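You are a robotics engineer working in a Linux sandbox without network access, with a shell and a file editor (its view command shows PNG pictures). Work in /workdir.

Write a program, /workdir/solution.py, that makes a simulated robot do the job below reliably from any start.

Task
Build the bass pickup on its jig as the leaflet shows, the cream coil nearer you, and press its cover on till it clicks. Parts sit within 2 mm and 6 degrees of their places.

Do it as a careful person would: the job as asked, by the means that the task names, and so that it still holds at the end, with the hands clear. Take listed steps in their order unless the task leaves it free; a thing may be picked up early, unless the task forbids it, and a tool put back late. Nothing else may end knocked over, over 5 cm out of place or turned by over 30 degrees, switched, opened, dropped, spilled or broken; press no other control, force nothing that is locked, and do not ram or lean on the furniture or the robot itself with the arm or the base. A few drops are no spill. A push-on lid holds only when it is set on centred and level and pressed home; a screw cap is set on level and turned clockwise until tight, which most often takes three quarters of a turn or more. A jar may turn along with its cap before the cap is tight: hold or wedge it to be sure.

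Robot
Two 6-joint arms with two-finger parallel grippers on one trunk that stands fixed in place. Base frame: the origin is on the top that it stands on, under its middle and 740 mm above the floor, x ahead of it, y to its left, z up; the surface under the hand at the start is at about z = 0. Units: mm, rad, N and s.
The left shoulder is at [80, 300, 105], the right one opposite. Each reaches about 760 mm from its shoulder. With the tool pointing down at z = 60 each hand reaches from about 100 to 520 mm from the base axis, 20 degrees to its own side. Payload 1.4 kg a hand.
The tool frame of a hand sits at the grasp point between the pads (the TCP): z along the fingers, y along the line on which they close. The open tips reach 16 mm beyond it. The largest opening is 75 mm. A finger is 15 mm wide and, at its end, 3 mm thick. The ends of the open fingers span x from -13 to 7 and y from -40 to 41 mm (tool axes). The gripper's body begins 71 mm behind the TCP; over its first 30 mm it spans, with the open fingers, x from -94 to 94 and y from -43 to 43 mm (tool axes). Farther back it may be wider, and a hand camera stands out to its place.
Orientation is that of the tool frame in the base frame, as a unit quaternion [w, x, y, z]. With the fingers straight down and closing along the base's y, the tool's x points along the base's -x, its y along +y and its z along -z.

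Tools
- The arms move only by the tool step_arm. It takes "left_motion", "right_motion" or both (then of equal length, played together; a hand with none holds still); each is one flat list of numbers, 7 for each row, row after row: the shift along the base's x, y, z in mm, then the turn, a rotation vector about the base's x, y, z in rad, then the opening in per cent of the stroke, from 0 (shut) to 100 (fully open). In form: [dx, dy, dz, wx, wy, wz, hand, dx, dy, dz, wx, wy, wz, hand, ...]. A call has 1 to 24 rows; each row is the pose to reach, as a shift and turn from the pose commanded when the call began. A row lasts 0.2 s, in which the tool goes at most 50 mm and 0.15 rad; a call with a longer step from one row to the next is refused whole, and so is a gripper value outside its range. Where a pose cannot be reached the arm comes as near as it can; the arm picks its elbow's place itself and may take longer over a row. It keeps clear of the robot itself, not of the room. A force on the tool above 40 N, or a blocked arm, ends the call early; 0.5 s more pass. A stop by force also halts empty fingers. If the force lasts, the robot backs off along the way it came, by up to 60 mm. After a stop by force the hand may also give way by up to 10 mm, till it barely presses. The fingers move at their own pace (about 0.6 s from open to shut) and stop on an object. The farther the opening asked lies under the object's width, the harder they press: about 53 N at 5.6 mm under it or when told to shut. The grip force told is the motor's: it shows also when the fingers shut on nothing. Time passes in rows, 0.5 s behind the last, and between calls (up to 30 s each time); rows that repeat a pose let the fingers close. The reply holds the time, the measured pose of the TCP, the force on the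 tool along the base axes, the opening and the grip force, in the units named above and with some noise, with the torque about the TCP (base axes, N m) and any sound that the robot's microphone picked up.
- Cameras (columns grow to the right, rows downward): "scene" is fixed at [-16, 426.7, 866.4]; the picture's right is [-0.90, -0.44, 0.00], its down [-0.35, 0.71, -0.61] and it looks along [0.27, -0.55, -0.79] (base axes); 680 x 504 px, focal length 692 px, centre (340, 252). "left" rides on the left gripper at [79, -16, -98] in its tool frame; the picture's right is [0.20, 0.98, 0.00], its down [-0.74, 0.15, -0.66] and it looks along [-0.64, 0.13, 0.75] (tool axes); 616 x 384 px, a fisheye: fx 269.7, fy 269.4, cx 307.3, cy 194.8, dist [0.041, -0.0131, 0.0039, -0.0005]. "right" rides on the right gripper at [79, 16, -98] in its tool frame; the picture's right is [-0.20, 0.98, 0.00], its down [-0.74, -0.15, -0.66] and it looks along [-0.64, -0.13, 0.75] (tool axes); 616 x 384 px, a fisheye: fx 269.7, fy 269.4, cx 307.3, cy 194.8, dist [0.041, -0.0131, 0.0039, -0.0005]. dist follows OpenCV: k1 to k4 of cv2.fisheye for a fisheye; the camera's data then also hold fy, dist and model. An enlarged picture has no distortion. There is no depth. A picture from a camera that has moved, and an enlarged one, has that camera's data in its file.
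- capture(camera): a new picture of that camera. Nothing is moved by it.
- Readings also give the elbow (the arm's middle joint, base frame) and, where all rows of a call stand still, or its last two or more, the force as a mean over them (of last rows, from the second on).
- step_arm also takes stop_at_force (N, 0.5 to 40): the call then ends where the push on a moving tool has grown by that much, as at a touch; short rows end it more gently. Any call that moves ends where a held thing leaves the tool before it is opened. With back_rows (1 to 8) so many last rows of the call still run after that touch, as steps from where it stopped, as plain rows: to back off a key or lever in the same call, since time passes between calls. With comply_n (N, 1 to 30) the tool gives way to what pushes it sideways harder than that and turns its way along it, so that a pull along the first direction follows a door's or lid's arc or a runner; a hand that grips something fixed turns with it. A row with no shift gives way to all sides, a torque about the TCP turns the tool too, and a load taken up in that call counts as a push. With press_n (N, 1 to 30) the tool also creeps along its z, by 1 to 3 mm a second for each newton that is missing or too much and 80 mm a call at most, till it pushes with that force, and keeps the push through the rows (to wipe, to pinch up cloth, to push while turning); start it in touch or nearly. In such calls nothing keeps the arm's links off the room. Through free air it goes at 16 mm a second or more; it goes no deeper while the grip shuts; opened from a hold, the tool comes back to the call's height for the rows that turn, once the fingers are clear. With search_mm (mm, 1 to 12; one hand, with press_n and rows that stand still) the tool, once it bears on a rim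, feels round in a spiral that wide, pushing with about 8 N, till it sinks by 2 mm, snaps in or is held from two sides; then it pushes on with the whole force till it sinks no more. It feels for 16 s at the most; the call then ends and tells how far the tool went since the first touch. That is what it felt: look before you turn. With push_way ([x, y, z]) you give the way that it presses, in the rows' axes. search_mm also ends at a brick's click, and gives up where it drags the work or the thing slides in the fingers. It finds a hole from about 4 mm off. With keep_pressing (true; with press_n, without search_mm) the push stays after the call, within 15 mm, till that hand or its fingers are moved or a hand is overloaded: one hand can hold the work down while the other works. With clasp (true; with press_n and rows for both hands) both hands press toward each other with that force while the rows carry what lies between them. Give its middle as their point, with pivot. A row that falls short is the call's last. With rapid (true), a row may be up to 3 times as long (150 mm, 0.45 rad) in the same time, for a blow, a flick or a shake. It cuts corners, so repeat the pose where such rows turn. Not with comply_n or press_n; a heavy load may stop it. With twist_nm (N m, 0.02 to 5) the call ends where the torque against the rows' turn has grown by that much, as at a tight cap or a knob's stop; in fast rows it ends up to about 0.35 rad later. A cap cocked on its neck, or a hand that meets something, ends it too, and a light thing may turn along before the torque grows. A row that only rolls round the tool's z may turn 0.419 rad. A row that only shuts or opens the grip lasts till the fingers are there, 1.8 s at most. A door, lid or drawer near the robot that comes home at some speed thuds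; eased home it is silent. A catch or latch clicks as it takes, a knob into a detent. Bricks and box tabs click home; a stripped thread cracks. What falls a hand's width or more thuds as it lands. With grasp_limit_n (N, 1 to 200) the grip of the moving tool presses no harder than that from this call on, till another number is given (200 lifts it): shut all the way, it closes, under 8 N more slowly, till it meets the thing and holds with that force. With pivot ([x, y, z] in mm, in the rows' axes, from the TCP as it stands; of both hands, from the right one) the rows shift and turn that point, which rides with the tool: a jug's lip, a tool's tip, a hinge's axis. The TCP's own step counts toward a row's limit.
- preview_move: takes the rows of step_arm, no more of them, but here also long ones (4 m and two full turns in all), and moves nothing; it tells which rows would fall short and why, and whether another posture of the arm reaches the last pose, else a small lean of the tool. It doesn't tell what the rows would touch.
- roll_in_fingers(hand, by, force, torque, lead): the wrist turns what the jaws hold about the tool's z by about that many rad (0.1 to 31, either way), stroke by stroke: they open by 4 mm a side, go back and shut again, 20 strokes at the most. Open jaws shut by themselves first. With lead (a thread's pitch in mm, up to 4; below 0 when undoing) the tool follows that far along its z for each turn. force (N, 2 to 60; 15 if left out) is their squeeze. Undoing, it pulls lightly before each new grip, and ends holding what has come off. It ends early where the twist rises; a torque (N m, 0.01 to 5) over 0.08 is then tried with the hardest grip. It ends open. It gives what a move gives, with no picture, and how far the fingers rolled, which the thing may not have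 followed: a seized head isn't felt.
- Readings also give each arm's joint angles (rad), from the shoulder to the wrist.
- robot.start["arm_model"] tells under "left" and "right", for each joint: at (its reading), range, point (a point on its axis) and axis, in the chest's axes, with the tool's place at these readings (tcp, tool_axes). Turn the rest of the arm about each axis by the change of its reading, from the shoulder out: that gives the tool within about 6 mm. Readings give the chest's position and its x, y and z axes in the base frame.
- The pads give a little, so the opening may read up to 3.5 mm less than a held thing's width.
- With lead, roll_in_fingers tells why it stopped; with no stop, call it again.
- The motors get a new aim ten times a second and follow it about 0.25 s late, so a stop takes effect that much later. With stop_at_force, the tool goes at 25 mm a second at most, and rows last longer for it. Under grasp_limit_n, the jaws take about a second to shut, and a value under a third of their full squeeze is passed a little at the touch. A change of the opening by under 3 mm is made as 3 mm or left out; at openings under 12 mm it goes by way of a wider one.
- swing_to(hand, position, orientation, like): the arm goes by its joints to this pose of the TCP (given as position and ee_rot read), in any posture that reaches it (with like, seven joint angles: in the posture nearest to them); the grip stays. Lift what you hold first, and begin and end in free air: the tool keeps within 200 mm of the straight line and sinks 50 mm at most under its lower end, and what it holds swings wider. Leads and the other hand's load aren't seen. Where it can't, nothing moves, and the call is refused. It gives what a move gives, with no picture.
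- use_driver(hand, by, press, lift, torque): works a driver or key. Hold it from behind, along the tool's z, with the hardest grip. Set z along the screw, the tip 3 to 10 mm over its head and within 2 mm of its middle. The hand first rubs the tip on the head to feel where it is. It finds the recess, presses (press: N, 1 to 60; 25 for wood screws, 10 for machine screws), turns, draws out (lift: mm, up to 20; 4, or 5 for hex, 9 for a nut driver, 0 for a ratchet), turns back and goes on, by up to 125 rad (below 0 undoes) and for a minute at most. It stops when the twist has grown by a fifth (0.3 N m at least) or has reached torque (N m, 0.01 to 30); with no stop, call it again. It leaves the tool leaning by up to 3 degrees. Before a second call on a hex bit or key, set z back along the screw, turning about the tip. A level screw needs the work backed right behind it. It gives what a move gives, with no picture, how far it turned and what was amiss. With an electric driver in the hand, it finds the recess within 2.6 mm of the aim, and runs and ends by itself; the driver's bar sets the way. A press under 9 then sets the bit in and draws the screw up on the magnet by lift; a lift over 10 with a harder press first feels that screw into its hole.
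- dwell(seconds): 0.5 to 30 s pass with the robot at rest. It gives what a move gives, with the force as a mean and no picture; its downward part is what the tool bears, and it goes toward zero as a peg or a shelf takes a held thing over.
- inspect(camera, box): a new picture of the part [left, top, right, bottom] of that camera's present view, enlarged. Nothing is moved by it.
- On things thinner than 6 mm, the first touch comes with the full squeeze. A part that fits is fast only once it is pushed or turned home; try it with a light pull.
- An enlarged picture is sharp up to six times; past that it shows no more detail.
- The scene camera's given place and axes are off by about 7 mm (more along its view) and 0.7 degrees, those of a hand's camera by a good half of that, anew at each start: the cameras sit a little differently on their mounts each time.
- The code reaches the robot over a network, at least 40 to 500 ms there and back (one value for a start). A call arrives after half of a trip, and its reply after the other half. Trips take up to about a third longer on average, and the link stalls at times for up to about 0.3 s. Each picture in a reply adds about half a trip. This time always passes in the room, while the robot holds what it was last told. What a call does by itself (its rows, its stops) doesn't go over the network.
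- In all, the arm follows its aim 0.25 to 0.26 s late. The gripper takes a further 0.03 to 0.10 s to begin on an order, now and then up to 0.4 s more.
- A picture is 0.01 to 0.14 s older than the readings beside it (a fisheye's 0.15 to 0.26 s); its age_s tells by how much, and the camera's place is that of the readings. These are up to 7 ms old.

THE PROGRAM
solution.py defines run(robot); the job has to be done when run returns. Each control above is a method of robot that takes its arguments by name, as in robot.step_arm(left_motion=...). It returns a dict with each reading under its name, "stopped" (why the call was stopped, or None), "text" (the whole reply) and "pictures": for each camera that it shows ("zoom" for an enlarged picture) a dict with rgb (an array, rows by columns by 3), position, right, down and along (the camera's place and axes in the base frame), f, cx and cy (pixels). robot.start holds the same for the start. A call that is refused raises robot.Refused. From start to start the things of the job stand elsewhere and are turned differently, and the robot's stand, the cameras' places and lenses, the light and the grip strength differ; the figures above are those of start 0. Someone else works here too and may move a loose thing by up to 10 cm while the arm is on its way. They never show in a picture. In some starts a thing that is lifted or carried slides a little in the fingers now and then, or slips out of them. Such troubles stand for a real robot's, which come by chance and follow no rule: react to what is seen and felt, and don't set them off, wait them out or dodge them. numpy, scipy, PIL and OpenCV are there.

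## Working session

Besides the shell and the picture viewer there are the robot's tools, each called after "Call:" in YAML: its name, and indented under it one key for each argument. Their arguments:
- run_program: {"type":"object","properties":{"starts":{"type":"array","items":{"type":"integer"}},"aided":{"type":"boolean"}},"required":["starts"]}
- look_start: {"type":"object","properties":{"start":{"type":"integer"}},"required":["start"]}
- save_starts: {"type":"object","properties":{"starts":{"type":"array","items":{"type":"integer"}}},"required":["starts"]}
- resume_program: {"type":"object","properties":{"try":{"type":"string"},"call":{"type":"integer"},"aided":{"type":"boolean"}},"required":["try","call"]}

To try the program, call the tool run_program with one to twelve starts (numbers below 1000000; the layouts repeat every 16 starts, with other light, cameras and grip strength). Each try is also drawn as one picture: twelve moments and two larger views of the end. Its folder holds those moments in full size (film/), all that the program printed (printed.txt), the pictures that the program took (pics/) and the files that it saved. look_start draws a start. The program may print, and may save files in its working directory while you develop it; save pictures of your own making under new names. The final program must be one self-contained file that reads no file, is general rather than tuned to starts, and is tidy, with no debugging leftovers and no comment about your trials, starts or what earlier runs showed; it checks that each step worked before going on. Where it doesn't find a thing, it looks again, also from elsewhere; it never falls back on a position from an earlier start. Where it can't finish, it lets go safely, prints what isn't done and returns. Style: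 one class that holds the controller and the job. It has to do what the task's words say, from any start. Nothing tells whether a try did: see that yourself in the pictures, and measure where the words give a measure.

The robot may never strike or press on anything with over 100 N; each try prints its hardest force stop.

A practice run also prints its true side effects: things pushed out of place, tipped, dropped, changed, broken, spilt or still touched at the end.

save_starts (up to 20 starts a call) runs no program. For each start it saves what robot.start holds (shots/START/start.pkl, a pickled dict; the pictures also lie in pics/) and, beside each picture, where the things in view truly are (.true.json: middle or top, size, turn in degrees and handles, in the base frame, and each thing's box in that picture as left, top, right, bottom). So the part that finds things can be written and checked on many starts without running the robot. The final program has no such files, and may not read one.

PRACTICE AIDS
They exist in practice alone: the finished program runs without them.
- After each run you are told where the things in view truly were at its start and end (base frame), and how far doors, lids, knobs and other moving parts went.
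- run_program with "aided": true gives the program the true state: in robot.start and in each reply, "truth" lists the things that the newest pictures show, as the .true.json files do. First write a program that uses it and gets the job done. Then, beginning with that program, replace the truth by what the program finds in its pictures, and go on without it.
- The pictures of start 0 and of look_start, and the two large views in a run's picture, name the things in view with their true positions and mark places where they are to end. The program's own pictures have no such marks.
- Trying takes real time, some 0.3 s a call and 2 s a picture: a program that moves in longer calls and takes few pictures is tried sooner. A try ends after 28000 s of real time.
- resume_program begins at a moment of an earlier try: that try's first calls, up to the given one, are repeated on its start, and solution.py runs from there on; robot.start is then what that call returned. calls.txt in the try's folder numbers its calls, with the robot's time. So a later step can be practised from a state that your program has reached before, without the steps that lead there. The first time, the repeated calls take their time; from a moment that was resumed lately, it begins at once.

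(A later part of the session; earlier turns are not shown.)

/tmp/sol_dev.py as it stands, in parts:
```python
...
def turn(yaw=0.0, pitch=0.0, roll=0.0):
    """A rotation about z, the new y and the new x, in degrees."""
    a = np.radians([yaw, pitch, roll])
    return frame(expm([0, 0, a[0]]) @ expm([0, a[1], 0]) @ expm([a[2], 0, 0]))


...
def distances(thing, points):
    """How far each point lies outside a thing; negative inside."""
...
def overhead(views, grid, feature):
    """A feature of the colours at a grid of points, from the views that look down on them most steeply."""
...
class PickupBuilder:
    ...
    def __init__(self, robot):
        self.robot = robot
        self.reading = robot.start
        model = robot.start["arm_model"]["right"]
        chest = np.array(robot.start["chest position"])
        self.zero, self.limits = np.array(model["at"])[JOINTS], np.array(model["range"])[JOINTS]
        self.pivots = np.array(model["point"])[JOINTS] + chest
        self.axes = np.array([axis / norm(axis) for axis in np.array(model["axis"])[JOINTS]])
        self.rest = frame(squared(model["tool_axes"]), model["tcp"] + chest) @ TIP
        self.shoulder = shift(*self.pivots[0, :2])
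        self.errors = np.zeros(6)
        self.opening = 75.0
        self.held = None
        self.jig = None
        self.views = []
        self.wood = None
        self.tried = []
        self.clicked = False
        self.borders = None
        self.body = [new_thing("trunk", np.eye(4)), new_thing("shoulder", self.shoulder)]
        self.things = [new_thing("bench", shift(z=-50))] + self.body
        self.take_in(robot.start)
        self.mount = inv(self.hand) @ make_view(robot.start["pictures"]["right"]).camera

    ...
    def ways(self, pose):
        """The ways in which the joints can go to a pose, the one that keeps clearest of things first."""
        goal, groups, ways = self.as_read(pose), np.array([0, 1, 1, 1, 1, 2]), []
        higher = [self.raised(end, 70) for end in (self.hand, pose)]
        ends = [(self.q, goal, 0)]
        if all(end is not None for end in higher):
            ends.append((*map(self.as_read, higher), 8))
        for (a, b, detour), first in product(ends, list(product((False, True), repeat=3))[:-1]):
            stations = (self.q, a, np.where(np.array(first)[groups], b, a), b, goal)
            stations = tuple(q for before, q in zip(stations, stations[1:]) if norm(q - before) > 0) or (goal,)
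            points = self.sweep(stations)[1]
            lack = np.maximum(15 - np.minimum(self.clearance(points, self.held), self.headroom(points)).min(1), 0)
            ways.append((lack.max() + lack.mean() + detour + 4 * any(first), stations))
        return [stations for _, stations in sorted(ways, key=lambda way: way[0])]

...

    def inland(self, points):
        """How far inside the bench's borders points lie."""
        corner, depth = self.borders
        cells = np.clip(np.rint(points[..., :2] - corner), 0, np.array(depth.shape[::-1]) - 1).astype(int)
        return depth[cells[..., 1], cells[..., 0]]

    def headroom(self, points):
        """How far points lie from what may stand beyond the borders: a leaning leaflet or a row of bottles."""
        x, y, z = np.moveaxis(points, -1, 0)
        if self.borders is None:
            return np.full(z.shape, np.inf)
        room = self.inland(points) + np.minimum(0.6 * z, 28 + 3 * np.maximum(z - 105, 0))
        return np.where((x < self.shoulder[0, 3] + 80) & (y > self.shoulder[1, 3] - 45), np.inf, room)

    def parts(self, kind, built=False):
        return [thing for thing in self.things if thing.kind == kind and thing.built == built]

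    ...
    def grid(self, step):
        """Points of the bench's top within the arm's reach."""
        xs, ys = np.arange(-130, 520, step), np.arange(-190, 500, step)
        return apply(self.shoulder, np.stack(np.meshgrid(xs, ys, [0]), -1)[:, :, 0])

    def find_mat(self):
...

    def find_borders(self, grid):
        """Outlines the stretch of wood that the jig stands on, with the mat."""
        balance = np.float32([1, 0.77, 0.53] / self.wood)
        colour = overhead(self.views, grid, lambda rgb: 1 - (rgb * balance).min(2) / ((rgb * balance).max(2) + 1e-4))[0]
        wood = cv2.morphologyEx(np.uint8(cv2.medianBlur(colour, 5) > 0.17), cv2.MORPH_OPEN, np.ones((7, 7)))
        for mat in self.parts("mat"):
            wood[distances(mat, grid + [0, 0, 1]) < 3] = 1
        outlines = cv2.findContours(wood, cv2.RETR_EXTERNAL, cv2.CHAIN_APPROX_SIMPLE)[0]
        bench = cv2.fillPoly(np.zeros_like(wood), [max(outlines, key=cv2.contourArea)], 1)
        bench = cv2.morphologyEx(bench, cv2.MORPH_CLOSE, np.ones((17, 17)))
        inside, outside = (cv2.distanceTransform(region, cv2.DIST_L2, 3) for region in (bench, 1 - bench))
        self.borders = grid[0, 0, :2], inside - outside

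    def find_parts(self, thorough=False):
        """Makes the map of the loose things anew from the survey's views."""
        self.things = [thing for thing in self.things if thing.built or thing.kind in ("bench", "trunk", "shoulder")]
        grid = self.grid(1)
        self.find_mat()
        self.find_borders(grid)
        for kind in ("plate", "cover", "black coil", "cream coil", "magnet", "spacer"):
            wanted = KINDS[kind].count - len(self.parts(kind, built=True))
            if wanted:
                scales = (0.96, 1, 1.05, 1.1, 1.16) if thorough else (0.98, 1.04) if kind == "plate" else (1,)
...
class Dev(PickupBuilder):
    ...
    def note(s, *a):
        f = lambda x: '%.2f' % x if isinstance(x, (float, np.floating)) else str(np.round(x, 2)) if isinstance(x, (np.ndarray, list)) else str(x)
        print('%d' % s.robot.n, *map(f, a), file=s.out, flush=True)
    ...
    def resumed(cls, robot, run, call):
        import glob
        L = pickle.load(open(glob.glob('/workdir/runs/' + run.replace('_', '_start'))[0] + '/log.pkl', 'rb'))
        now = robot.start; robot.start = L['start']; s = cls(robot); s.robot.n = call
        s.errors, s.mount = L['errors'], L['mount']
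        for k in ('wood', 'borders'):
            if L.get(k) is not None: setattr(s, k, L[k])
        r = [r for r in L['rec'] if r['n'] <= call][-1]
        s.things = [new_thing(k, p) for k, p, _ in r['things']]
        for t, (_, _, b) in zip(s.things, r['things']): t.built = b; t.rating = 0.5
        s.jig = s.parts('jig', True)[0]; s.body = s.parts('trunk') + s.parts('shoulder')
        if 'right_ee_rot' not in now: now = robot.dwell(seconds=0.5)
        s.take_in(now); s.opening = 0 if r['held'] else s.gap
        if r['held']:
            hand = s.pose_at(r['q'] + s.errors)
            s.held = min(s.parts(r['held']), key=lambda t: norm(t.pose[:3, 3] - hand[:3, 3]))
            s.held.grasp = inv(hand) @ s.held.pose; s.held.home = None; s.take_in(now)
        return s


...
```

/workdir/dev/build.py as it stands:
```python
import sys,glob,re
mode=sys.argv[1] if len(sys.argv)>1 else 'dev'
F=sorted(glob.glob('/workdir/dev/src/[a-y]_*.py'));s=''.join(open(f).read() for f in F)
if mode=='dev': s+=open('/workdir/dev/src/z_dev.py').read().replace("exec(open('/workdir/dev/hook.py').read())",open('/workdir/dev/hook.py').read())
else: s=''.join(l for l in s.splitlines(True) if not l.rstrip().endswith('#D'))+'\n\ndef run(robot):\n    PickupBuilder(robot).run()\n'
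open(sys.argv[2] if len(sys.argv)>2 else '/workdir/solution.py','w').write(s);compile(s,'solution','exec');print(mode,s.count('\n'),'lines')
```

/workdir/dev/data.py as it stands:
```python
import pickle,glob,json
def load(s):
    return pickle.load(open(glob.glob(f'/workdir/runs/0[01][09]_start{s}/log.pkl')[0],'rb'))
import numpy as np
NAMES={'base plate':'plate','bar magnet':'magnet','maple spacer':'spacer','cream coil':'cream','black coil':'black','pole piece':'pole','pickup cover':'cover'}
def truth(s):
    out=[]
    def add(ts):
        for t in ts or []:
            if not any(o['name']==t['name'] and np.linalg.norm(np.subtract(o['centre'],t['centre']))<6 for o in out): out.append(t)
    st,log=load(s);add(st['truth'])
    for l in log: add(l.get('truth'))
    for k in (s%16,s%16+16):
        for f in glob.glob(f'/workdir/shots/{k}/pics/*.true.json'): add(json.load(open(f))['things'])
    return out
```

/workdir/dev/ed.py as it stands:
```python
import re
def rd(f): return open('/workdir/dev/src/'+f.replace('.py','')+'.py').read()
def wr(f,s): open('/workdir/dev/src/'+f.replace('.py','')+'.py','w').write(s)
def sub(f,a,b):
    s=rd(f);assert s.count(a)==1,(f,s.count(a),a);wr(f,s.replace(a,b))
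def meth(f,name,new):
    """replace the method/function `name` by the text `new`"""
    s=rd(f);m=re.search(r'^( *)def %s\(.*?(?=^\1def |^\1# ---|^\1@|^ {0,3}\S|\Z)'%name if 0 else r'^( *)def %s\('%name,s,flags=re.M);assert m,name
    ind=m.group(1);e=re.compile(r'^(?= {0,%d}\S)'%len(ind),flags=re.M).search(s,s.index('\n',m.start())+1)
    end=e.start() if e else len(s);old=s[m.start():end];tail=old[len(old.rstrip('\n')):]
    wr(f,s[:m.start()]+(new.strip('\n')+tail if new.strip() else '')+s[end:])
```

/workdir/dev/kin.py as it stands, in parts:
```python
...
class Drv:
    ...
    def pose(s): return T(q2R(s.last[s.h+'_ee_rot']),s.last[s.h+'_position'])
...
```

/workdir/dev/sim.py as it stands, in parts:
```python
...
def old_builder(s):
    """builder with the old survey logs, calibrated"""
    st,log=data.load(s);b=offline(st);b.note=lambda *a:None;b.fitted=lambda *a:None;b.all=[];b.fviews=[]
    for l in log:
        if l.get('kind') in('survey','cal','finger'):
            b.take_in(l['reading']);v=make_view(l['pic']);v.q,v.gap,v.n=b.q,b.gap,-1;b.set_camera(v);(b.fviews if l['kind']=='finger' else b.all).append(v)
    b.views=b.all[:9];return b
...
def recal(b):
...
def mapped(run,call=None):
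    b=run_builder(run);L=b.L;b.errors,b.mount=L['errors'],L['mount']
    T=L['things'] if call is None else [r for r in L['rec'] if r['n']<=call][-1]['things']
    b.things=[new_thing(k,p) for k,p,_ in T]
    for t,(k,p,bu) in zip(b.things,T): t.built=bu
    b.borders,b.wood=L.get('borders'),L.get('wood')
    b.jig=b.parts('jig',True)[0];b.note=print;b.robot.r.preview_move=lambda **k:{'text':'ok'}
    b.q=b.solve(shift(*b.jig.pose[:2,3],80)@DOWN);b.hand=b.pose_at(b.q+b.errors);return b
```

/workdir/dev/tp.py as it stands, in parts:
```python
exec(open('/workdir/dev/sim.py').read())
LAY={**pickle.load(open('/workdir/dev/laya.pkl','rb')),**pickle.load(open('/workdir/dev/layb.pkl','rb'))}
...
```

View /workdir/v/s.png

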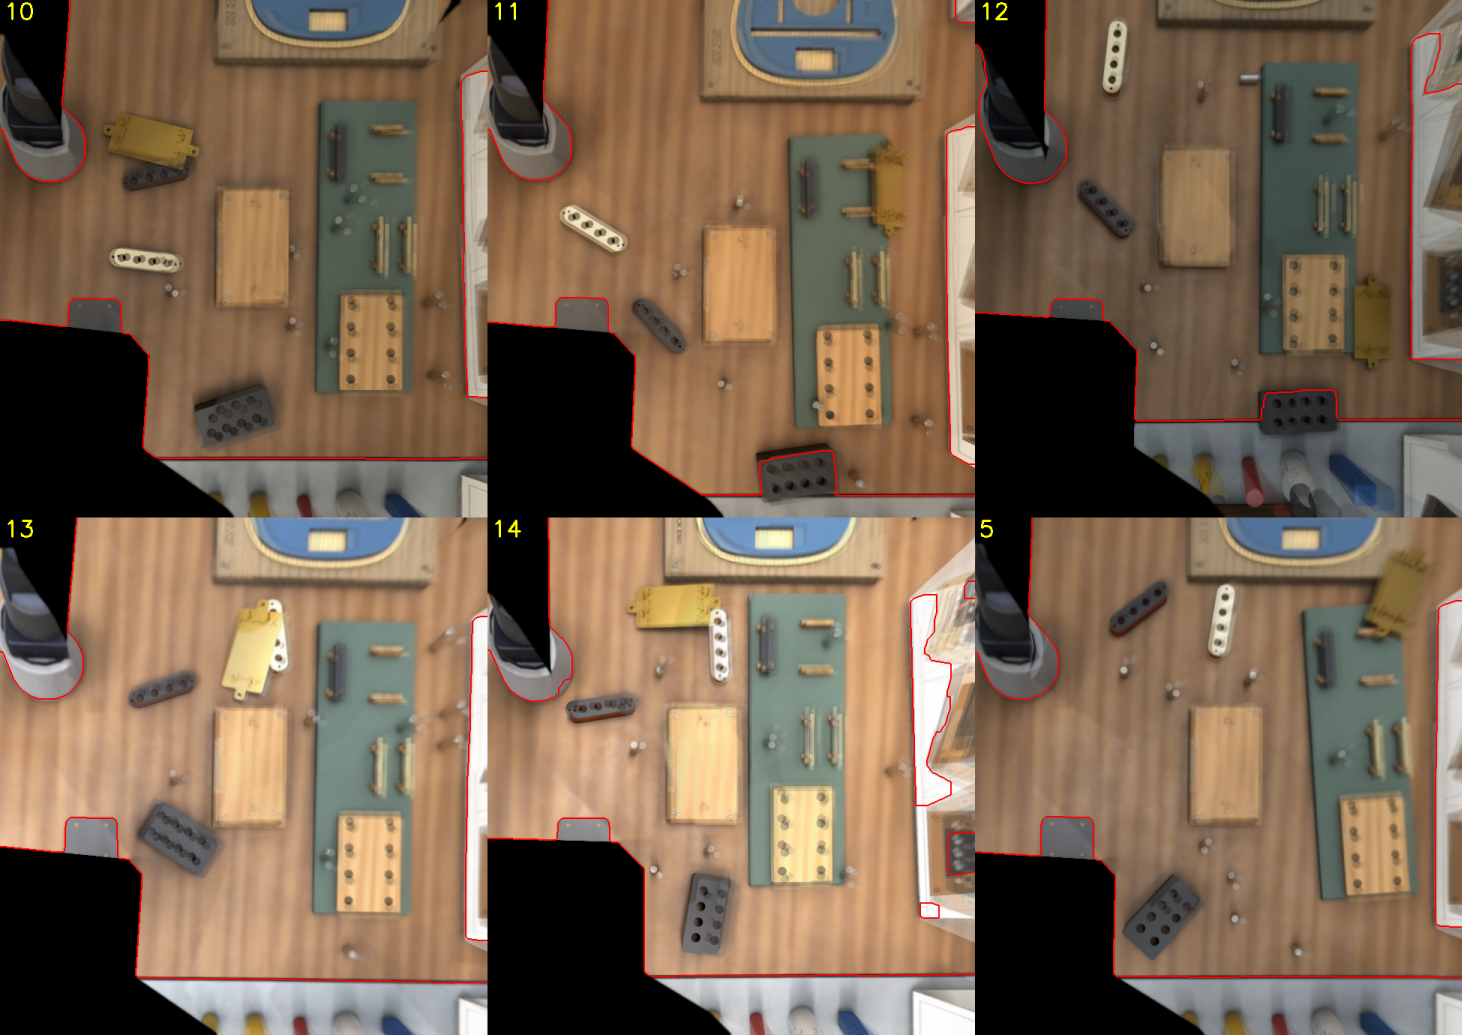

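```bash
cd /workdir && cat > /tmp/e.py <<'E'
exec(open('/workdir/dev/ed.py').read())
meth('f_find','find_borders','''
    def find_borders(self, grid):
        """Finds the straight lines at which the bench's wood ends, ahead and on the right."""
        balance = np.float32([1, 0.77, 0.53] / self.wood)
        colour, seen = overhead(self.views, grid, lambda rgb: 1 - (rgb * balance).min(2) / ((rgb * balance).max(2) + 1e-4))
        wood = np.clip(colour / 0.25, 0, 1)
        for mat in self.parts("mat"):
            wood[distances(mat, grid + [0, 0, 1]) < 6] = 1
        wood[seen < 0.5] = np.nan
        self.borders = []
        for outward, axis, step in ((0, 1, 3), (-90, 0, -3)):
            drop = np.nan_to_num(np.roll(wood, step, axis) - np.roll(wood, -step, axis))[4:-4, 4:-4].ravel()
            normals = [turn(yaw)[:3, 0] for yaw in np.arange(outward - 12, outward + 12)]
            beyond = np.maximum((grid[4:-4, 4:-4].reshape(-1, 3) - self.jig.pose[:3, 3]) @ np.transpose(normals), 0)
            lengths = np.array([np.bincount(cells, drop, 900)[100:900] for cells in beyond.T.astype(int)])
            lengths = cv2.GaussianBlur(lengths, (7, 1), 0)
            if lengths.max() > 70:
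                first = np.argmax(lengths.max(0) > 0.7 * lengths.max())
                k, distance = np.unravel_index(lengths[:, :first + 6].argmax(), (len(normals), first + 6))
                self.borders.append((normals[k], normals[k] @ self.jig.pose[:3, 3] + distance + 100))
                self.note("border", normals[k], self.borders[-1][1], lengths.max())  #D
''')
meth('d_arm','inland','''
    def inland(self, points):
        """How far inside the bench's borders points lie."""
        return np.min([1000 + 0 * points[..., 0]] + [distance - points @ normal for normal, distance in self.borders], axis=0)
''')
meth('d_arm','headroom','''
    def headroom(self, points):
        """How far points lie from what may stand beyond the borders: a leaning leaflet or a row of bottles."""
        z = points[..., 2]
        return self.inland(points) + np.minimum(0.6 * z, 28 + 3 * np.maximum(z - 105, 0))
''')
sub('d_arm',"self.borders = None","self.borders = []")
sub('z_dev',"('wood', 'borders')","('wood',)")
sub('z_dev',"        r = [r for r in L['rec'] if r['n'] <= call][-1]\n","        if isinstance(L.get('borders'), list): s.borders = L['borders']\n        r = [r for r in L['rec'] if r['n'] <= call][-1]\n")
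s=open('/workdir/dev/sim.py').read()
s=s.replace("b.borders,b.wood=L.get('borders'),L.get('wood')","b.borders,b.wood=L.get('borders') if isinstance(L.get('borders'),list) else [],L.get('wood')")
open('/workdir/dev/sim.py','w').write(s)
E
python3 /tmp/e.py; cat > /tmp/t.py <<'E'
exec(open('/workdir/dev/sim.py').read())
ims=[];out={}
for s in map(int,sys.argv[2:]):
    b=recal(old_builder(32+s));grid=b.grid(1)
    im=np.stack([overhead(b.views,grid,lambda rgb:np.ascontiguousarray(rgb[...,k]))[0] for k in(2,1,0)],-1).clip(0,255).astype(np.uint8)
    b.find_mat();b.note=lambda *a:print(s,*a);b.find_borders(grid);out[s]=b.borders
    im[np.abs(b.inland(grid))<1.5]=(0,0,255);im=im[::-1].copy();cv2.putText(im,str(s),(5,45),0,2,(0,255,255),3);ims.append(im)
cv2.imwrite('/tmp/%s.png'%sys.argv[1],cv2.resize(np.vstack([np.hstack(ims[:4]),np.hstack(ims[4:])]),None,fx=.5,fy=.5,interpolation=cv2.INTER_AREA))
f='/workdir/dev/lay%s.pkl'%sys.argv[1];L=pickle.load(open(f,'rb'))
for s in out: L[s]['borders']=out[s]
pickle.dump(L,open(f,'wb'))
E
(python3 /tmp/t.py a 0 1 2 3 4 5 6 7 > /tmp/a.txt 2>&1 & sleep 2; python3 /tmp/t.py b 8 9 10 11 12 13 14 15 > /tmp/b.txt 2>&1; wait); cat /tmp/a.txt /tmp/b.txt | awk '{printf "%s %.0f (%.0f); ", $1,$(NF-1),$NF}'; python3 -c "
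import cv2,numpy as np
cv2.imwrite('v/s.png',np.vstack([cv2.imread('/tmp/a.png'),cv2.imread('/tmp/b.png')]))"
```

```text
0 509 (232); 0 359 (361); 1 551 (160); 1 414 (311); 2 530 (162); 2 410 (338); 3 540 (179); 3 363 (395); 4 553 (177); 4 367 (389); 5 546 (179); 5 412 (384); 6 568 (189); 6 409 (363); 7 528 (233); 7 414 (374); 8 551 (222); 8 414 (314); 9 549 (198); 9 362 (374); 10 546 (243); 10 412 (350); 11 539 (234); 11 462 (247); 12 511 (272); 12 360 (258); 13 556 (180); 13 411 (344); 14 494 (259); 14 411 (314); 15 446 (174); 15 416 (341); 
```

View /workdir/v/s.png

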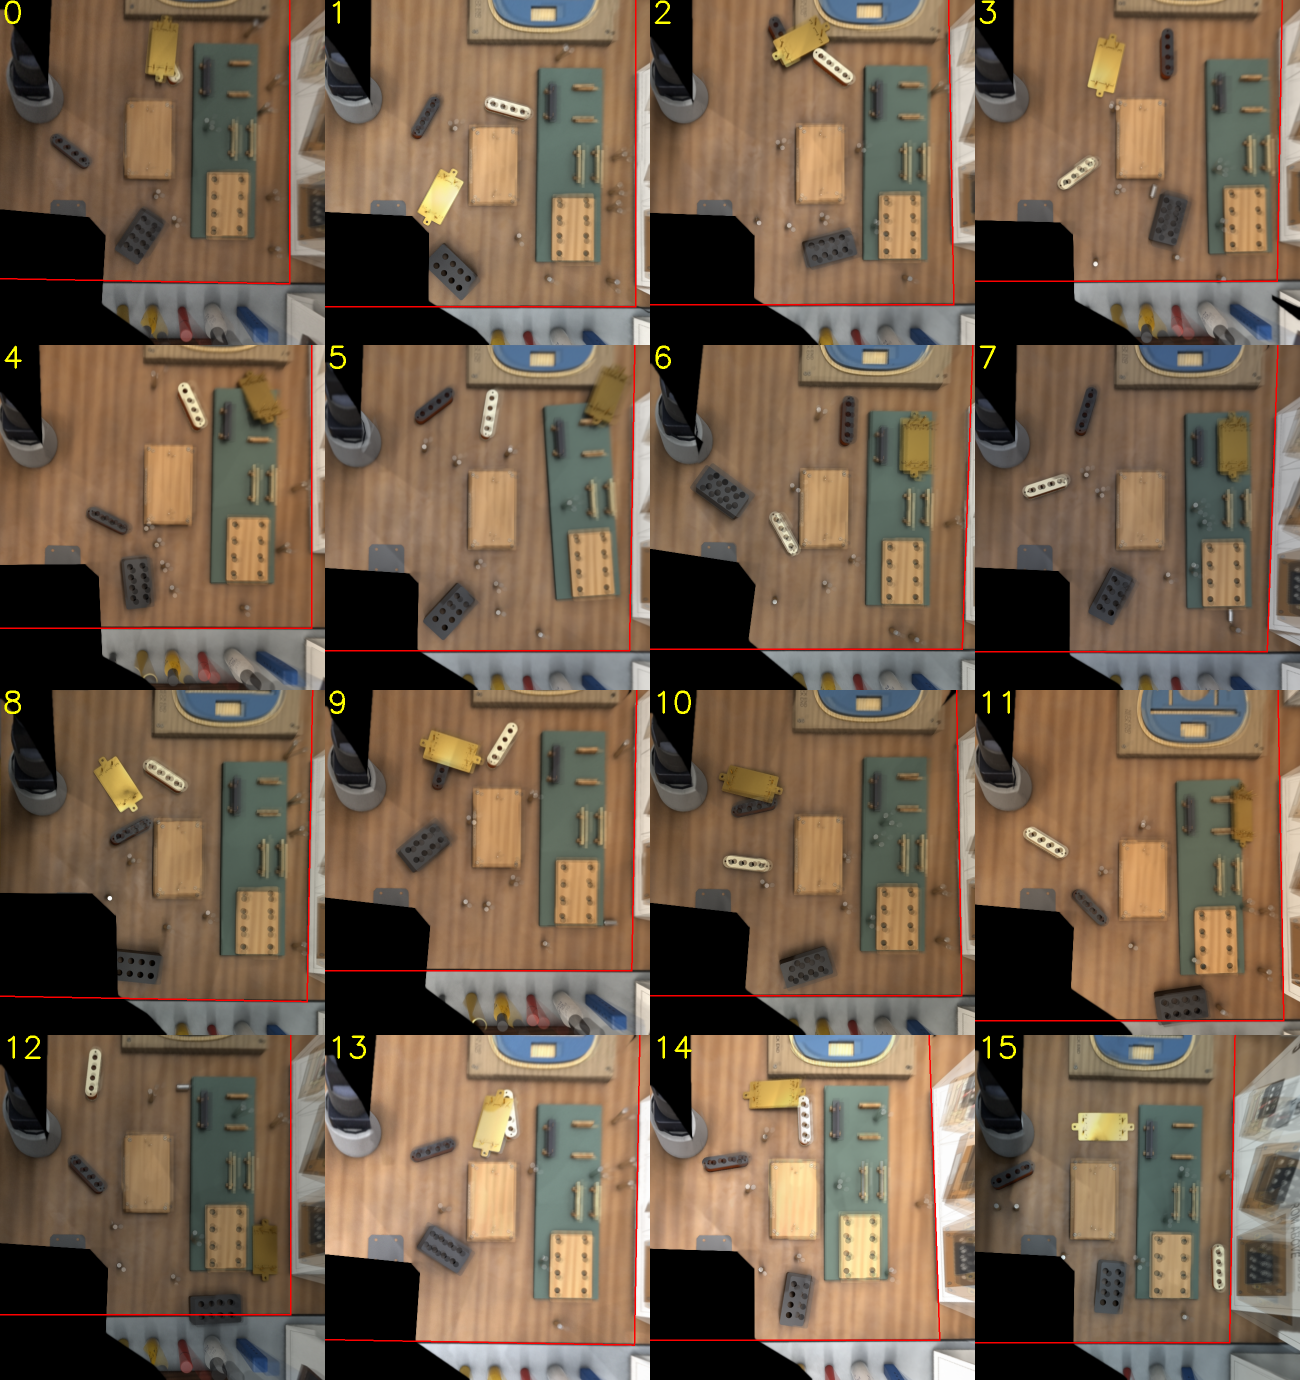

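```bash
cd /workdir && python3 - <<'E'
import cv2,numpy as np,json,glob
T=[]
for s in (12,28,11):
    f=glob.glob(f'shots/{s}/pics/*scene.png')[0];J=json.load(open(f.replace('.png','.true.json')));J=J if isinstance(J,list) else J.get('things',J)
    im=cv2.imread(f)
    for t in J:
        if 'cover' in t['name']: b=t['box'];c=((b[0]+b[2])//2,(b[1]+b[3])//2)
        if 'cover' in t['name'] or t['name'] not in('base plate','bar magnet','maple spacer','cream coil','black coil','pole piece','pickup parts board'): print(s,{k:v for k,v in t.items() if k!='box'})
    x,y=max(int(c[0])-110,0),max(int(c[1])-110,0);T.append(cv2.resize(im[y:y+200,x:x+220],(530,480),interpolation=cv2.INTER_CUBIC))
cv2.imwrite('v/s.png',np.hstack(T))
E
python3 - <<'E'
import json,glob
seen=set()
for f in glob.glob('/workdir/shots/*/pics/*.true.json'):
    J=json.load(open(f));J=J if isinstance(J,list) else J.get('things',J)
    for t in J:
        if t['name'] not in('base plate','bar magnet','maple spacer','cream coil','black coil','pole piece','pickup parts board','pickup cover') and t['name'] not in seen: seen.add(t['name']);print(f.split('/')[3],{k:v for k,v in t.items() if k!='box'})
E
```

```text
12 {'name': 'pickup cover', 'centre': [352.0, -347.0, 11.0], 'size': [96.0, 52.0, 22.0], 'yaw': -178.0, 'tilt': 0, 'foot_top_z': [0.0, 22.0]}
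12 {'name': 'soundhole humidifier', 'centre': [408.0, -418.0, 37.0], 'size': [21.0, 21.0, 74.0], 'yaw': -90.0, 'tilt': 0, 'foot_top_z': [0.0, 74.0]}
28 {'name': 'pickup cover', 'centre': [352.0, -347.0, 11.0], 'size': [96.0, 52.0, 22.0], 'yaw': -178.0, 'tilt': 0, 'foot_top_z': [0.0, 22.0]}
28 {'name': 'soundhole humidifier', 'centre': [408.0, -418.0, 37.0], 'size': [21.0, 21.0, 74.0], 'yaw': -90.0, 'tilt': 0, 'foot_top_z': [0.0, 74.0]}
11 {'name': 'pickup cover', 'centre': [343.0, -424.0, 11.0], 'size': [96.0, 52.0, 22.0], 'yaw': -172.0, 'tilt': 0, 'foot_top_z': [0.0, 22.0]}
3 {'name': 'guitar polish bottle', 'centre': [399.0, -418.0, 45.0], 'size': [32.0, 32.0, 90.0], 'yaw': -90.0, 'tilt': 0, 'foot_top_z': [0.0, 90.0]}
14 {'name': 'soundhole humidifier', 'centre': [408.0, -468.0, 37.0], 'size': [21.0, 21.0, 74.0], 'yaw': -90.0, 'tilt': 0, 'foot_top_z': [0.0, 74.0]}
19 {'name': 'string wax stick', 'centre': [340.0, -418.0, 34.0], 'size': [18.0, 18.0, 68.0], 'yaw': -90.0, 'tilt': 0, 'foot_top_z': [0.0, 68.0]}
19 {'name': 'fret oil bottle', 'centre': [281.0, -418.0, 37.0], 'size': [26.0, 26.0, 74.0], 'yaw': -90.0, 'tilt': 0, 'foot_top_z': [0.0, 74.0]}
31 {'name': 'leaflet', 'centre': [541.0, 423.0, 133.0], 'size': [420.0, 193.0, 265.0], 'yaw': -90.0, 'tilt': 0, 'foot_top_z': [0.0, 265.0]}
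```

View /workdir/v/s.png

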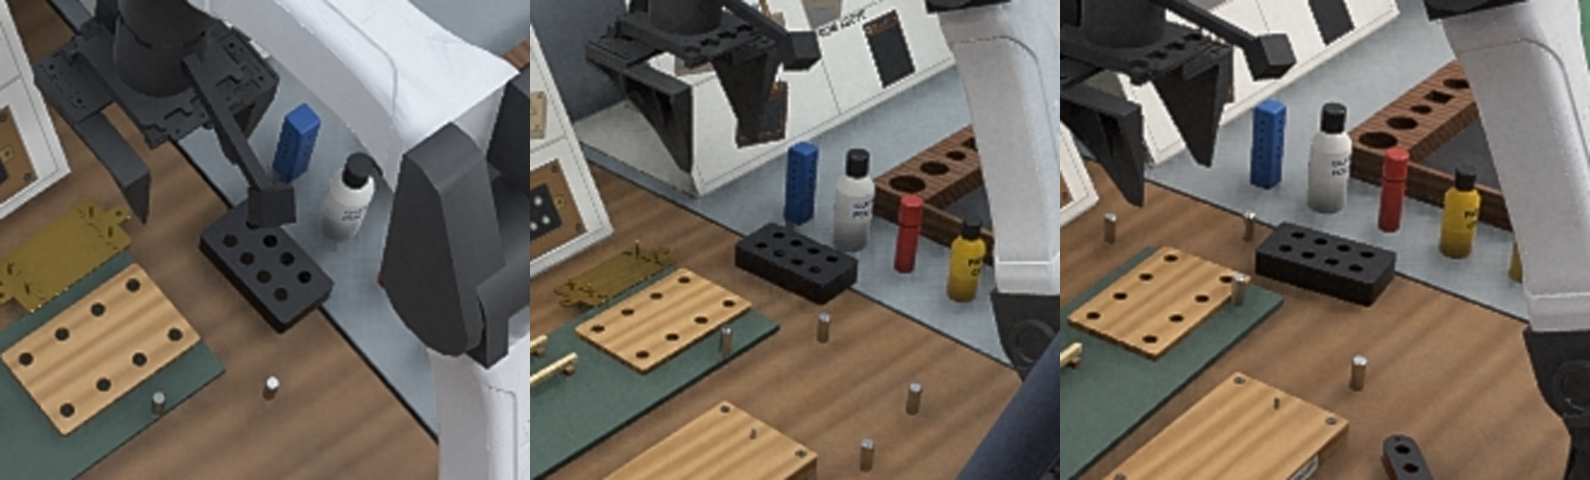

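```bash
cd /workdir; wc -l dev/src/*.py; cat dev/src/a_head.py dev/src/b_model.py
```

```text
  100 dev/src/a_head.py
  242 dev/src/b_model.py
  220 dev/src/c_vision.py
  273 dev/src/d_arm.py
  151 dev/src/e_see.py
  187 dev/src/f_find.py
  118 dev/src/g_job.py
  381 dev/src/h_hand.py
   73 dev/src/z_dev.py
 1745 total
"""Builds the bass pickup on its jig with the right arm, guided by the hand camera.

Lengths are in mm and poses are 4 x 4 matrices. A part's frame lies in the middle of its
underside with x along it. The hand frame has the tool's axes and lies at the fingers' end.
"""
from functools import lru_cache
from itertools import product
from types import SimpleNamespace as Record

import cv2
import numpy as np
from scipy import fft
from scipy.optimize import least_squares
from scipy.spatial.transform import Rotation

cv2.setNumThreads(1)
norm = np.linalg.norm


# ---------------------------------------------------------------------------- geometry

def expm(vector):
    return cv2.Rodrigues(np.asarray(vector, float))[0]


def logm(R):
    sine = np.array([R[2, 1] - R[1, 2], R[0, 2] - R[2, 0], R[1, 0] - R[0, 1]]) / 2
    angle = np.arctan2(norm(sine), (np.trace(R) - 1) / 2)
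    if angle > 3.1:
        return cv2.Rodrigues(np.ascontiguousarray(R))[0].ravel()
    return sine / np.sinc(angle / np.pi)


def frame(R=np.eye(3), p=(0, 0, 0)):
    M = np.eye(4)
    M[:3, :3], M[:3, 3] = R, p
    return M


def shift(x=0.0, y=0.0, z=0.0):
    return frame(p=(x, y, z))


def turn(yaw=0.0, pitch=0.0, roll=0.0):
    """A rotation about z, the new y and the new x, in degrees."""
    a = np.radians([yaw, pitch, roll])
    return frame(expm([0, 0, a[0]]) @ expm([0, a[1], 0]) @ expm([a[2], 0, 0]))


def inv(M):
    return frame(M[:3, :3].T, -M[:3, :3].T @ M[:3, 3])


def apply(M, points):
    return np.asarray(points, float) @ M[:3, :3].T + M[:3, 3]


def nudge(M, d):
    """M moved by a shift and a rotation vector in its own axes."""
    return M @ frame(expm(d[3:]), d[:3])


def offset(A, B):
    """The nudge that takes A to B."""
    D = inv(A) @ B
    return np.r_[D[:3, 3], logm(D[:3, :3])]


def squared(axes):
    """The rotation nearest to three rounded axes."""
    U, _, V = np.linalg.svd(np.array(axes, float).T)
    return U @ V


def heading(M):
    return np.degrees(np.arctan2(M[1, 0], M[0, 0]))


def lean(M):
    return np.degrees(np.arccos(np.clip(M[2, 2], -1, 1)))


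def steepness(hand):
    """A cost for a hand that does not point straight down."""
    return ((180 - lean(hand)) / 16) ** 2


def same_place(A, B, slack=1):
    return norm(offset(A, B) * [1, 1, 1, 40, 40, 40]) < 6 * slack


def spread(xy, z, tilt, yaw):
    """Standard deviations of a pose from mm and degrees."""
    return np.r_[xy, xy, z, np.radians([tilt, tilt, yaw])]


def corners(x, y, low, high):
    return np.array(list(product((-x, x), (-y, y), (low, high))), float)


# ------------------------------------------------------------------------- edge models
# A row holds a point, the edge's direction, the normal of the wall at it, and its kind:
# a TOP edge shows from everywhere above, a FOOT edge only where its wall faces the camera.

TOP, FOOT = 0, 1
POLE_PLACES = (-28.5, -9.5, 9.5, 28.5)
ROW = 11.5
SHEET = 2.1
JIG = 18


def outline(points, normals, z, kind):
    zero = np.zeros(len(points))
    return np.c_[points, zero + z, -normals[:, 1], normals[:, 0], zero, normals, zero, zero + kind]


def ring(x, y, radius, z, count, kind=TOP):
    a = (np.arange(count) + 0.5) * 2 * np.pi / count
    normals = np.c_[np.cos(a), np.sin(a)]
    return outline(normals * radius + [x, y], normals, z, kind)


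def line(a, b, z, count, kind=TOP):
    along = np.subtract(b, a)
    points = a + np.outer((np.arange(count) + 0.5) / count, along)
    return outline(points, np.tile([along[1], -along[0]], (count, 1)) / norm(along), z, kind)


def rounded(x, y, radius, z, counts, kind=TOP):
    """A rectangle with round corners; counts are for a long side, a short side and a corner."""
    arcs = ring(0, 0, radius, z, 4 * counts[2], kind) if counts[2] else np.zeros((0, 10))
    arcs[:, :2] += np.sign(arcs[:, :2]) * [x - radius, y - radius]
    rows = [arcs]
    for s in (1, -1):
        rows.append(line((s * (radius - x), -s * y), (s * (x - radius), -s * y), z, counts[0], kind))
        if counts[1]:
            rows.append(line((s * x, s * (radius - y)), (s * x, s * (y - radius)), z, counts[1], kind))
    return np.vstack(rows)


def strut(a, b, count):
    """An edge of any direction."""
    along = np.subtract(b, a)
    points = a + np.outer(np.linspace(0.1, 0.9, count), along)
    return np.c_[points, np.tile(along / norm(along), (count, 1)), np.zeros((count, 4))]


def carried(M, edges):
    R = M[:3, :3].T
    return np.c_[apply(M, edges[:, :3]), edges[:, 3:6] @ R, edges[:, 6:9] @ R, edges[:, 9]]


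def jig_edges():
    screws = [ring(x, y, 3.97, JIG + 0.9, 16) for x in (-66, 66) for y in (-36, 36)]
    return np.vstack([rounded(74.75, 44.75, 4, JIG, (36, 22, 0))] + screws)


def plate_edges():
    rows = [rounded(49, 27.1, 3, SHEET, (30, 0, 2)), rounded(62, 7, 4, SHEET, (1, 0, 3))[:12]]
    for s in (1, -1):
        for a, b, count in (((49, -24), (49, -7.5), 6), ((49, 7.5), (49, 24), 6), ((49.5, -7), (58, -7), 4),
                            ((58, 7), (49.5, 7), 4), ((62, -3), (62, 3), 3)):
            rows.append(line(s * np.array(a), s * np.array(b), SHEET, count))
    top = np.vstack(rows)
    foot = top.copy()
    foot[:, 2], foot[:, 9] = 0, FOOT
    return np.vstack([top, foot, ring(-56, 0, 2.4, SHEET, 14), ring(56, 0, 2.4, SHEET, 14)])


def coil_edges():
    rims = [rounded(44.15, 11.05, 11.05, z, (24, 0, 6), kind) for z, kind in ((13, TOP), (11.5, FOOT), (0, FOOT))]
    return np.vstack(rims + [ring(x, 0, 4.95, 13, 20) for x in POLE_PLACES]
                     + [ring(x, 0, 1.7, 13, 12) for x in (-39.15, 39.15)])


def cover_edges():
    rims = [rounded(48, 26, 4, z, (30, 16, 3), kind) for z, kind in ((22, TOP), (0, FOOT))]
    return np.vstack(rims + [ring(x, y, 5.62, 22, 16) for x in POLE_PLACES for y in (-ROW, ROW)])


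def bar_edges(half_width):
    ends = round(half_width) + 2
    return np.vstack([rounded(34, half_width, 0.4, z, (24, ends, 0), kind) for z, kind in ((6, TOP), (0, FOOT))])


def pole_edges(eye):
    """A pole as it shows from this point of its own frame. Its mirroring shaft counts for little."""
    bearing = np.arctan2(eye[1], eye[0])
    half = np.arccos(min(4.75 / max(norm(eye[:2]), 1e-6), 1))
    sides = [4.75 * np.array([np.cos(a), np.sin(a)]) for a in (bearing - half, bearing + half)]
    faint, clear = [strut(np.r_[side, 0], np.r_[side, 24], 12) for side in sides], []
    for face, rim, in_view in ((24, 23.05, eye[2] > 24), (0, 0.95, eye[2] < 0)):
        near = ring(0, 0, 4.75, rim, 24)
        (clear if in_view else faint).append(near[near[:, 6:8] @ eye[:2] > 0])
        if in_view:
            clear.append(ring(0, 0, 3.85, face, 24))
    faint = np.vstack(faint)
    faint[:, 6:9], faint[:, 9] = eye / norm(eye), FOOT
    return np.vstack([faint] + clear)


def finger_edges(gap):
    """The fingers' edges that the hand camera sees, in the hand frame."""
    inner, outer, knee, root, rear, heel, back = np.array([
        (5.43, -0.03, -1.96), (5.67, 2.77, -0.84), (5.93, 7.65, -29.06), (6.3, 26.72, -75.12),
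        (-5.18, 0.08, -1.64), (-17.75, 0.09, -15.49), (-34.17, 1.2, -33.59)])
    fingers = []
    for side, least_gap in ((-1, 10), (1, 70)):
        rows = [strut(outer, knee, 16), strut(knee, knee + 0.75 * (root - knee), 14),
                strut(0.8 * inner + 0.2 * outer, 0.2 * inner + 0.8 * outer, 2)]
        if gap > least_gap:
            rows += [strut(inner, rear, 6), strut(rear, heel, 8), strut(heel, back, 12)]
        rows = np.vstack(rows)
        rows[:, 1] += gap / 2
        rows[:, [1, 4]] *= side
        fingers.append(rows)
    return np.vstack(fingers)


# ------------------------------------------------------------------------------ solids
# A block is an upright box with rounded sides: its middle, its half sizes and the radius.

def block(x, y, top, radius=0.0, at=(0, 0)):
    return [*at, top / 2, x, y, top / 2, radius]


BARS = ("magnet", "spacer")


def new_thing(kind, pose):
    return Record(kind=kind, pose=pose, built=False, rating=0, misses=0, grasp=None)


def span(part, grasp):
    """How wide a part is between fingers that hold it in this way."""
    return 2 * KINDS[part.kind].blocks[0][3 + np.abs(grasp[1, :3]).argmax()]


def distances(thing, points):
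    """How far each point lies outside a thing; negative inside."""
    blocks = np.array(KINDS[thing.kind].blocks)
    over = np.abs(apply(inv(thing.pose), points)[..., None, :] - blocks[:, :3]) - blocks[:, 3:6]
    flat = over[..., :2] + blocks[:, 6:]
    flat = norm(np.maximum(flat, 0), axis=-1) + np.minimum(flat.max(-1), 0) - blocks[:, 6]
    return np.maximum(flat, over[..., 2]).min(-1)


def hidden_by(thing, eye, points):
    """Which points a thing hides from the eye, or nearly so."""
    rays = (eye - points) / norm(eye - points, axis=1, keepdims=True)
    samples = points[:, None] + rays[:, None] * np.arange(2, 80, 2.5)[:, None]
    return (distances(thing, samples + [0, 0, 0.6]) < 0.6).any(1)


# The height, the span in x and the thickness of a finger, from its end upward.
FINGER = np.array([(0, -5.5, 5.8, 2.8), (-29, -30, 6, 7.7), (-56, -60, 6.3, 19), (-70, -97, 7, 27), (-82, -97, 8, 28)])


def hand_bodies(gap):
    """Convex pieces of the hand that may show in its camera."""
    bodies = [np.array(list(product((-92, 9), (-45, 45), (-75, -100))), float)]
    for side in (-1, 1):
        cuts = [[(x, side * (gap / 2 + y), z) for x in (rear, front) for y in (0, thick)]
                for z, rear, front, thick in FINGER]
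        bodies += [np.array(a + b) for a, b in zip(cuts, cuts[1:])]
    return bodies


@lru_cache
def hand_cloud(gap):
    """Points on the fingers, the gripper's body, the camera and the wrist."""
    points = []
    for z in np.r_[0:-12:-3, -12:-45:-6, -45:-71:-12.5]:
        rear, front, thick = (np.interp(-z, -FINGER[:, 0], FINGER[:, k]) for k in (1, 2, 3))
        xs = np.linspace(rear, front, int((front - rear) / (4 - z / 8)) + 2)
        points += [(x, side * (gap / 2 + y), z) for x in xs for y in (0, thick) for side in (-1, 1)]
    points += product(np.linspace(-97, 8, 6), np.linspace(-44, 44, 5), (-78, -117))
    points += product((70, 86, 102), (0, 16, 32), (-101, -133))
    points += product((-80, -44, -8), (-36, 36), (-170, -230))
    return np.array(points)


# ------------------------------------------------------------------------------- parts
# top: the level of its upper face. grip: the level that the fingers' end goes down to.
# band: how far under and over that level they may end.
# lead: how far above its seat it meets what guides it. drop: from how high it may be let go.
# leeway: how far off its middle it may be taken. level: where its top is looked for.
# tint: bounds of its brightness, green to red, blue to green and purple to green, against the jig's wood.

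DARK = ((0.12, 1.1, 1.22, 0.98), (0.95, 1.5, 1.75, 2))


def patch(xs, ys, z):
    return np.array(list(product(xs, ys, [z])), float)


def bar(half_width, count, tint):
    return Record(edges=bar_edges(half_width), blocks=[block(34, half_width, 6)], count=count, width=2 * half_width,
                  top=6, grip=1.8, band=(0.6, 1.1), lead=2, drop=0.4, caught=0.8, proud=1, leeway=12, squeeze=35, level=21, tint=tint,
                  face=patch(range(-28, 29, 4), [0], 6))


def coil(grip, band, tint):
    return Record(edges=coil_edges(), blocks=[block(44.1, 11, 13, 11)], count=1, width=22,
                  top=13, grip=grip, band=band, lead=6, drop=4.2, caught=4.9, proud=1.2, leeway=12, squeeze=35, level=13, tint=tint,
                  face=patch(range(-36, 37, 6), (-8, 8), 13))


KINDS = {
    "plate": Record(edges=plate_edges(), count=1, width=54,
                    blocks=[block(49, 27, SHEET, 3), block(62, 7, SHEET, 4)]
                    + [block(1.5, 1.5, SHEET + 12, 1.5, at) for at in product((-39.2, 39.2), (-ROW, ROW))],
                    top=SHEET, grip=-0.8, band=(1.7, 1), lead=6, drop=3, caught=3.8, proud=1.2, leeway=8, squeeze=45, level=8,
                    tint=((0.35, 0.88, 0.3, 0), (2.5, 1.35, 1, 2)), face=patch(range(-40, 41, 8), range(-20, 21, 8), SHEET)),
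    "cover": Record(edges=cover_edges(), blocks=[block(48, 26, 22, 4)], count=1, width=52,
                    top=22, grip=9, band=(2.5, 2.5), lead=21, drop=6, caught=8, leeway=12, squeeze=25, level=22, tint=DARK,
                    face=patch(range(-40, 41, 8), (-21, 0, 21), 22)),
    "black coil": coil(5, (1.5, 2), DARK),
    "cream coil": coil(10, (0.9, 0.8), ((0.9, 1.08, 1.02, 0), (2.3, 1.42, 1.6, 2))),
    "magnet": bar(6, 1, DARK),
    "spacer": bar(2.5, 2, ((0.7, 1.05, 0.95, 0), (2, 1.35, 1.27, 2))),
    "pole": Record(blocks=[block(4.75, 4.75, 24, 4.75)], count=8, width=9.5,
                   top=24, grip=16, band=(2, 1.6), lead=19, drop=13, caught=15.5, proud=1.5, leeway=1, squeeze=30),
    "jig": Record(edges=jig_edges(), face=patch(range(-70, 71, 5), (-42, -38, 38, 42), JIG),
                  blocks=[block(75, 45, JIG, 4)] + [block(2, 2, JIG + 6, 2, (x, 0)) for x in (-56, 56)]),
    "mat": Record(edges=rounded(190, 62, 2, 8, (60, 24, 0)),
                  blocks=[block(190, 62, 8), block(62, 39, 15, 0, (128, 15))]
                  + [block(4, 21, 15, 0, (x, 34)) for x in (-148, -88)]),
    "bench": Record(blocks=[block(2000, 2000, 50)]),
    "trunk": Record(blocks=[block(66, 66, 50, 66), block(52, 52, 112, 52)]
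                    + [block(38, 38, top, 38, (x, 0)) for x, top in ((-20, 150), (-50, 200), (-80, 260), (-120, 900))]),
    "shoulder": Record(blocks=[block(45, 45, 130, 30), block(36, 98, 6)]),
}

# The leaflet's steps: a part, what it goes on and its place there. The jig's y points away from the robot.
STEPS = [("plate", "jig", shift(z=JIG)), ("magnet", "plate", shift(z=SHEET)),
         *[("spacer", "plate", shift(0, y, SHEET)) for y in (19.5, -19.5)],
         ("black coil", "plate", shift(0, ROW, SHEET + 6)), ("cream coil", "plate", shift(0, -ROW, SHEET + 6)),
         *[("pole", coil, shift(x, 0, -6)) for coil in ("black coil", "cream coil") for x in POLE_PLACES],
         ("cover", "plate", shift(z=SHEET))]
```

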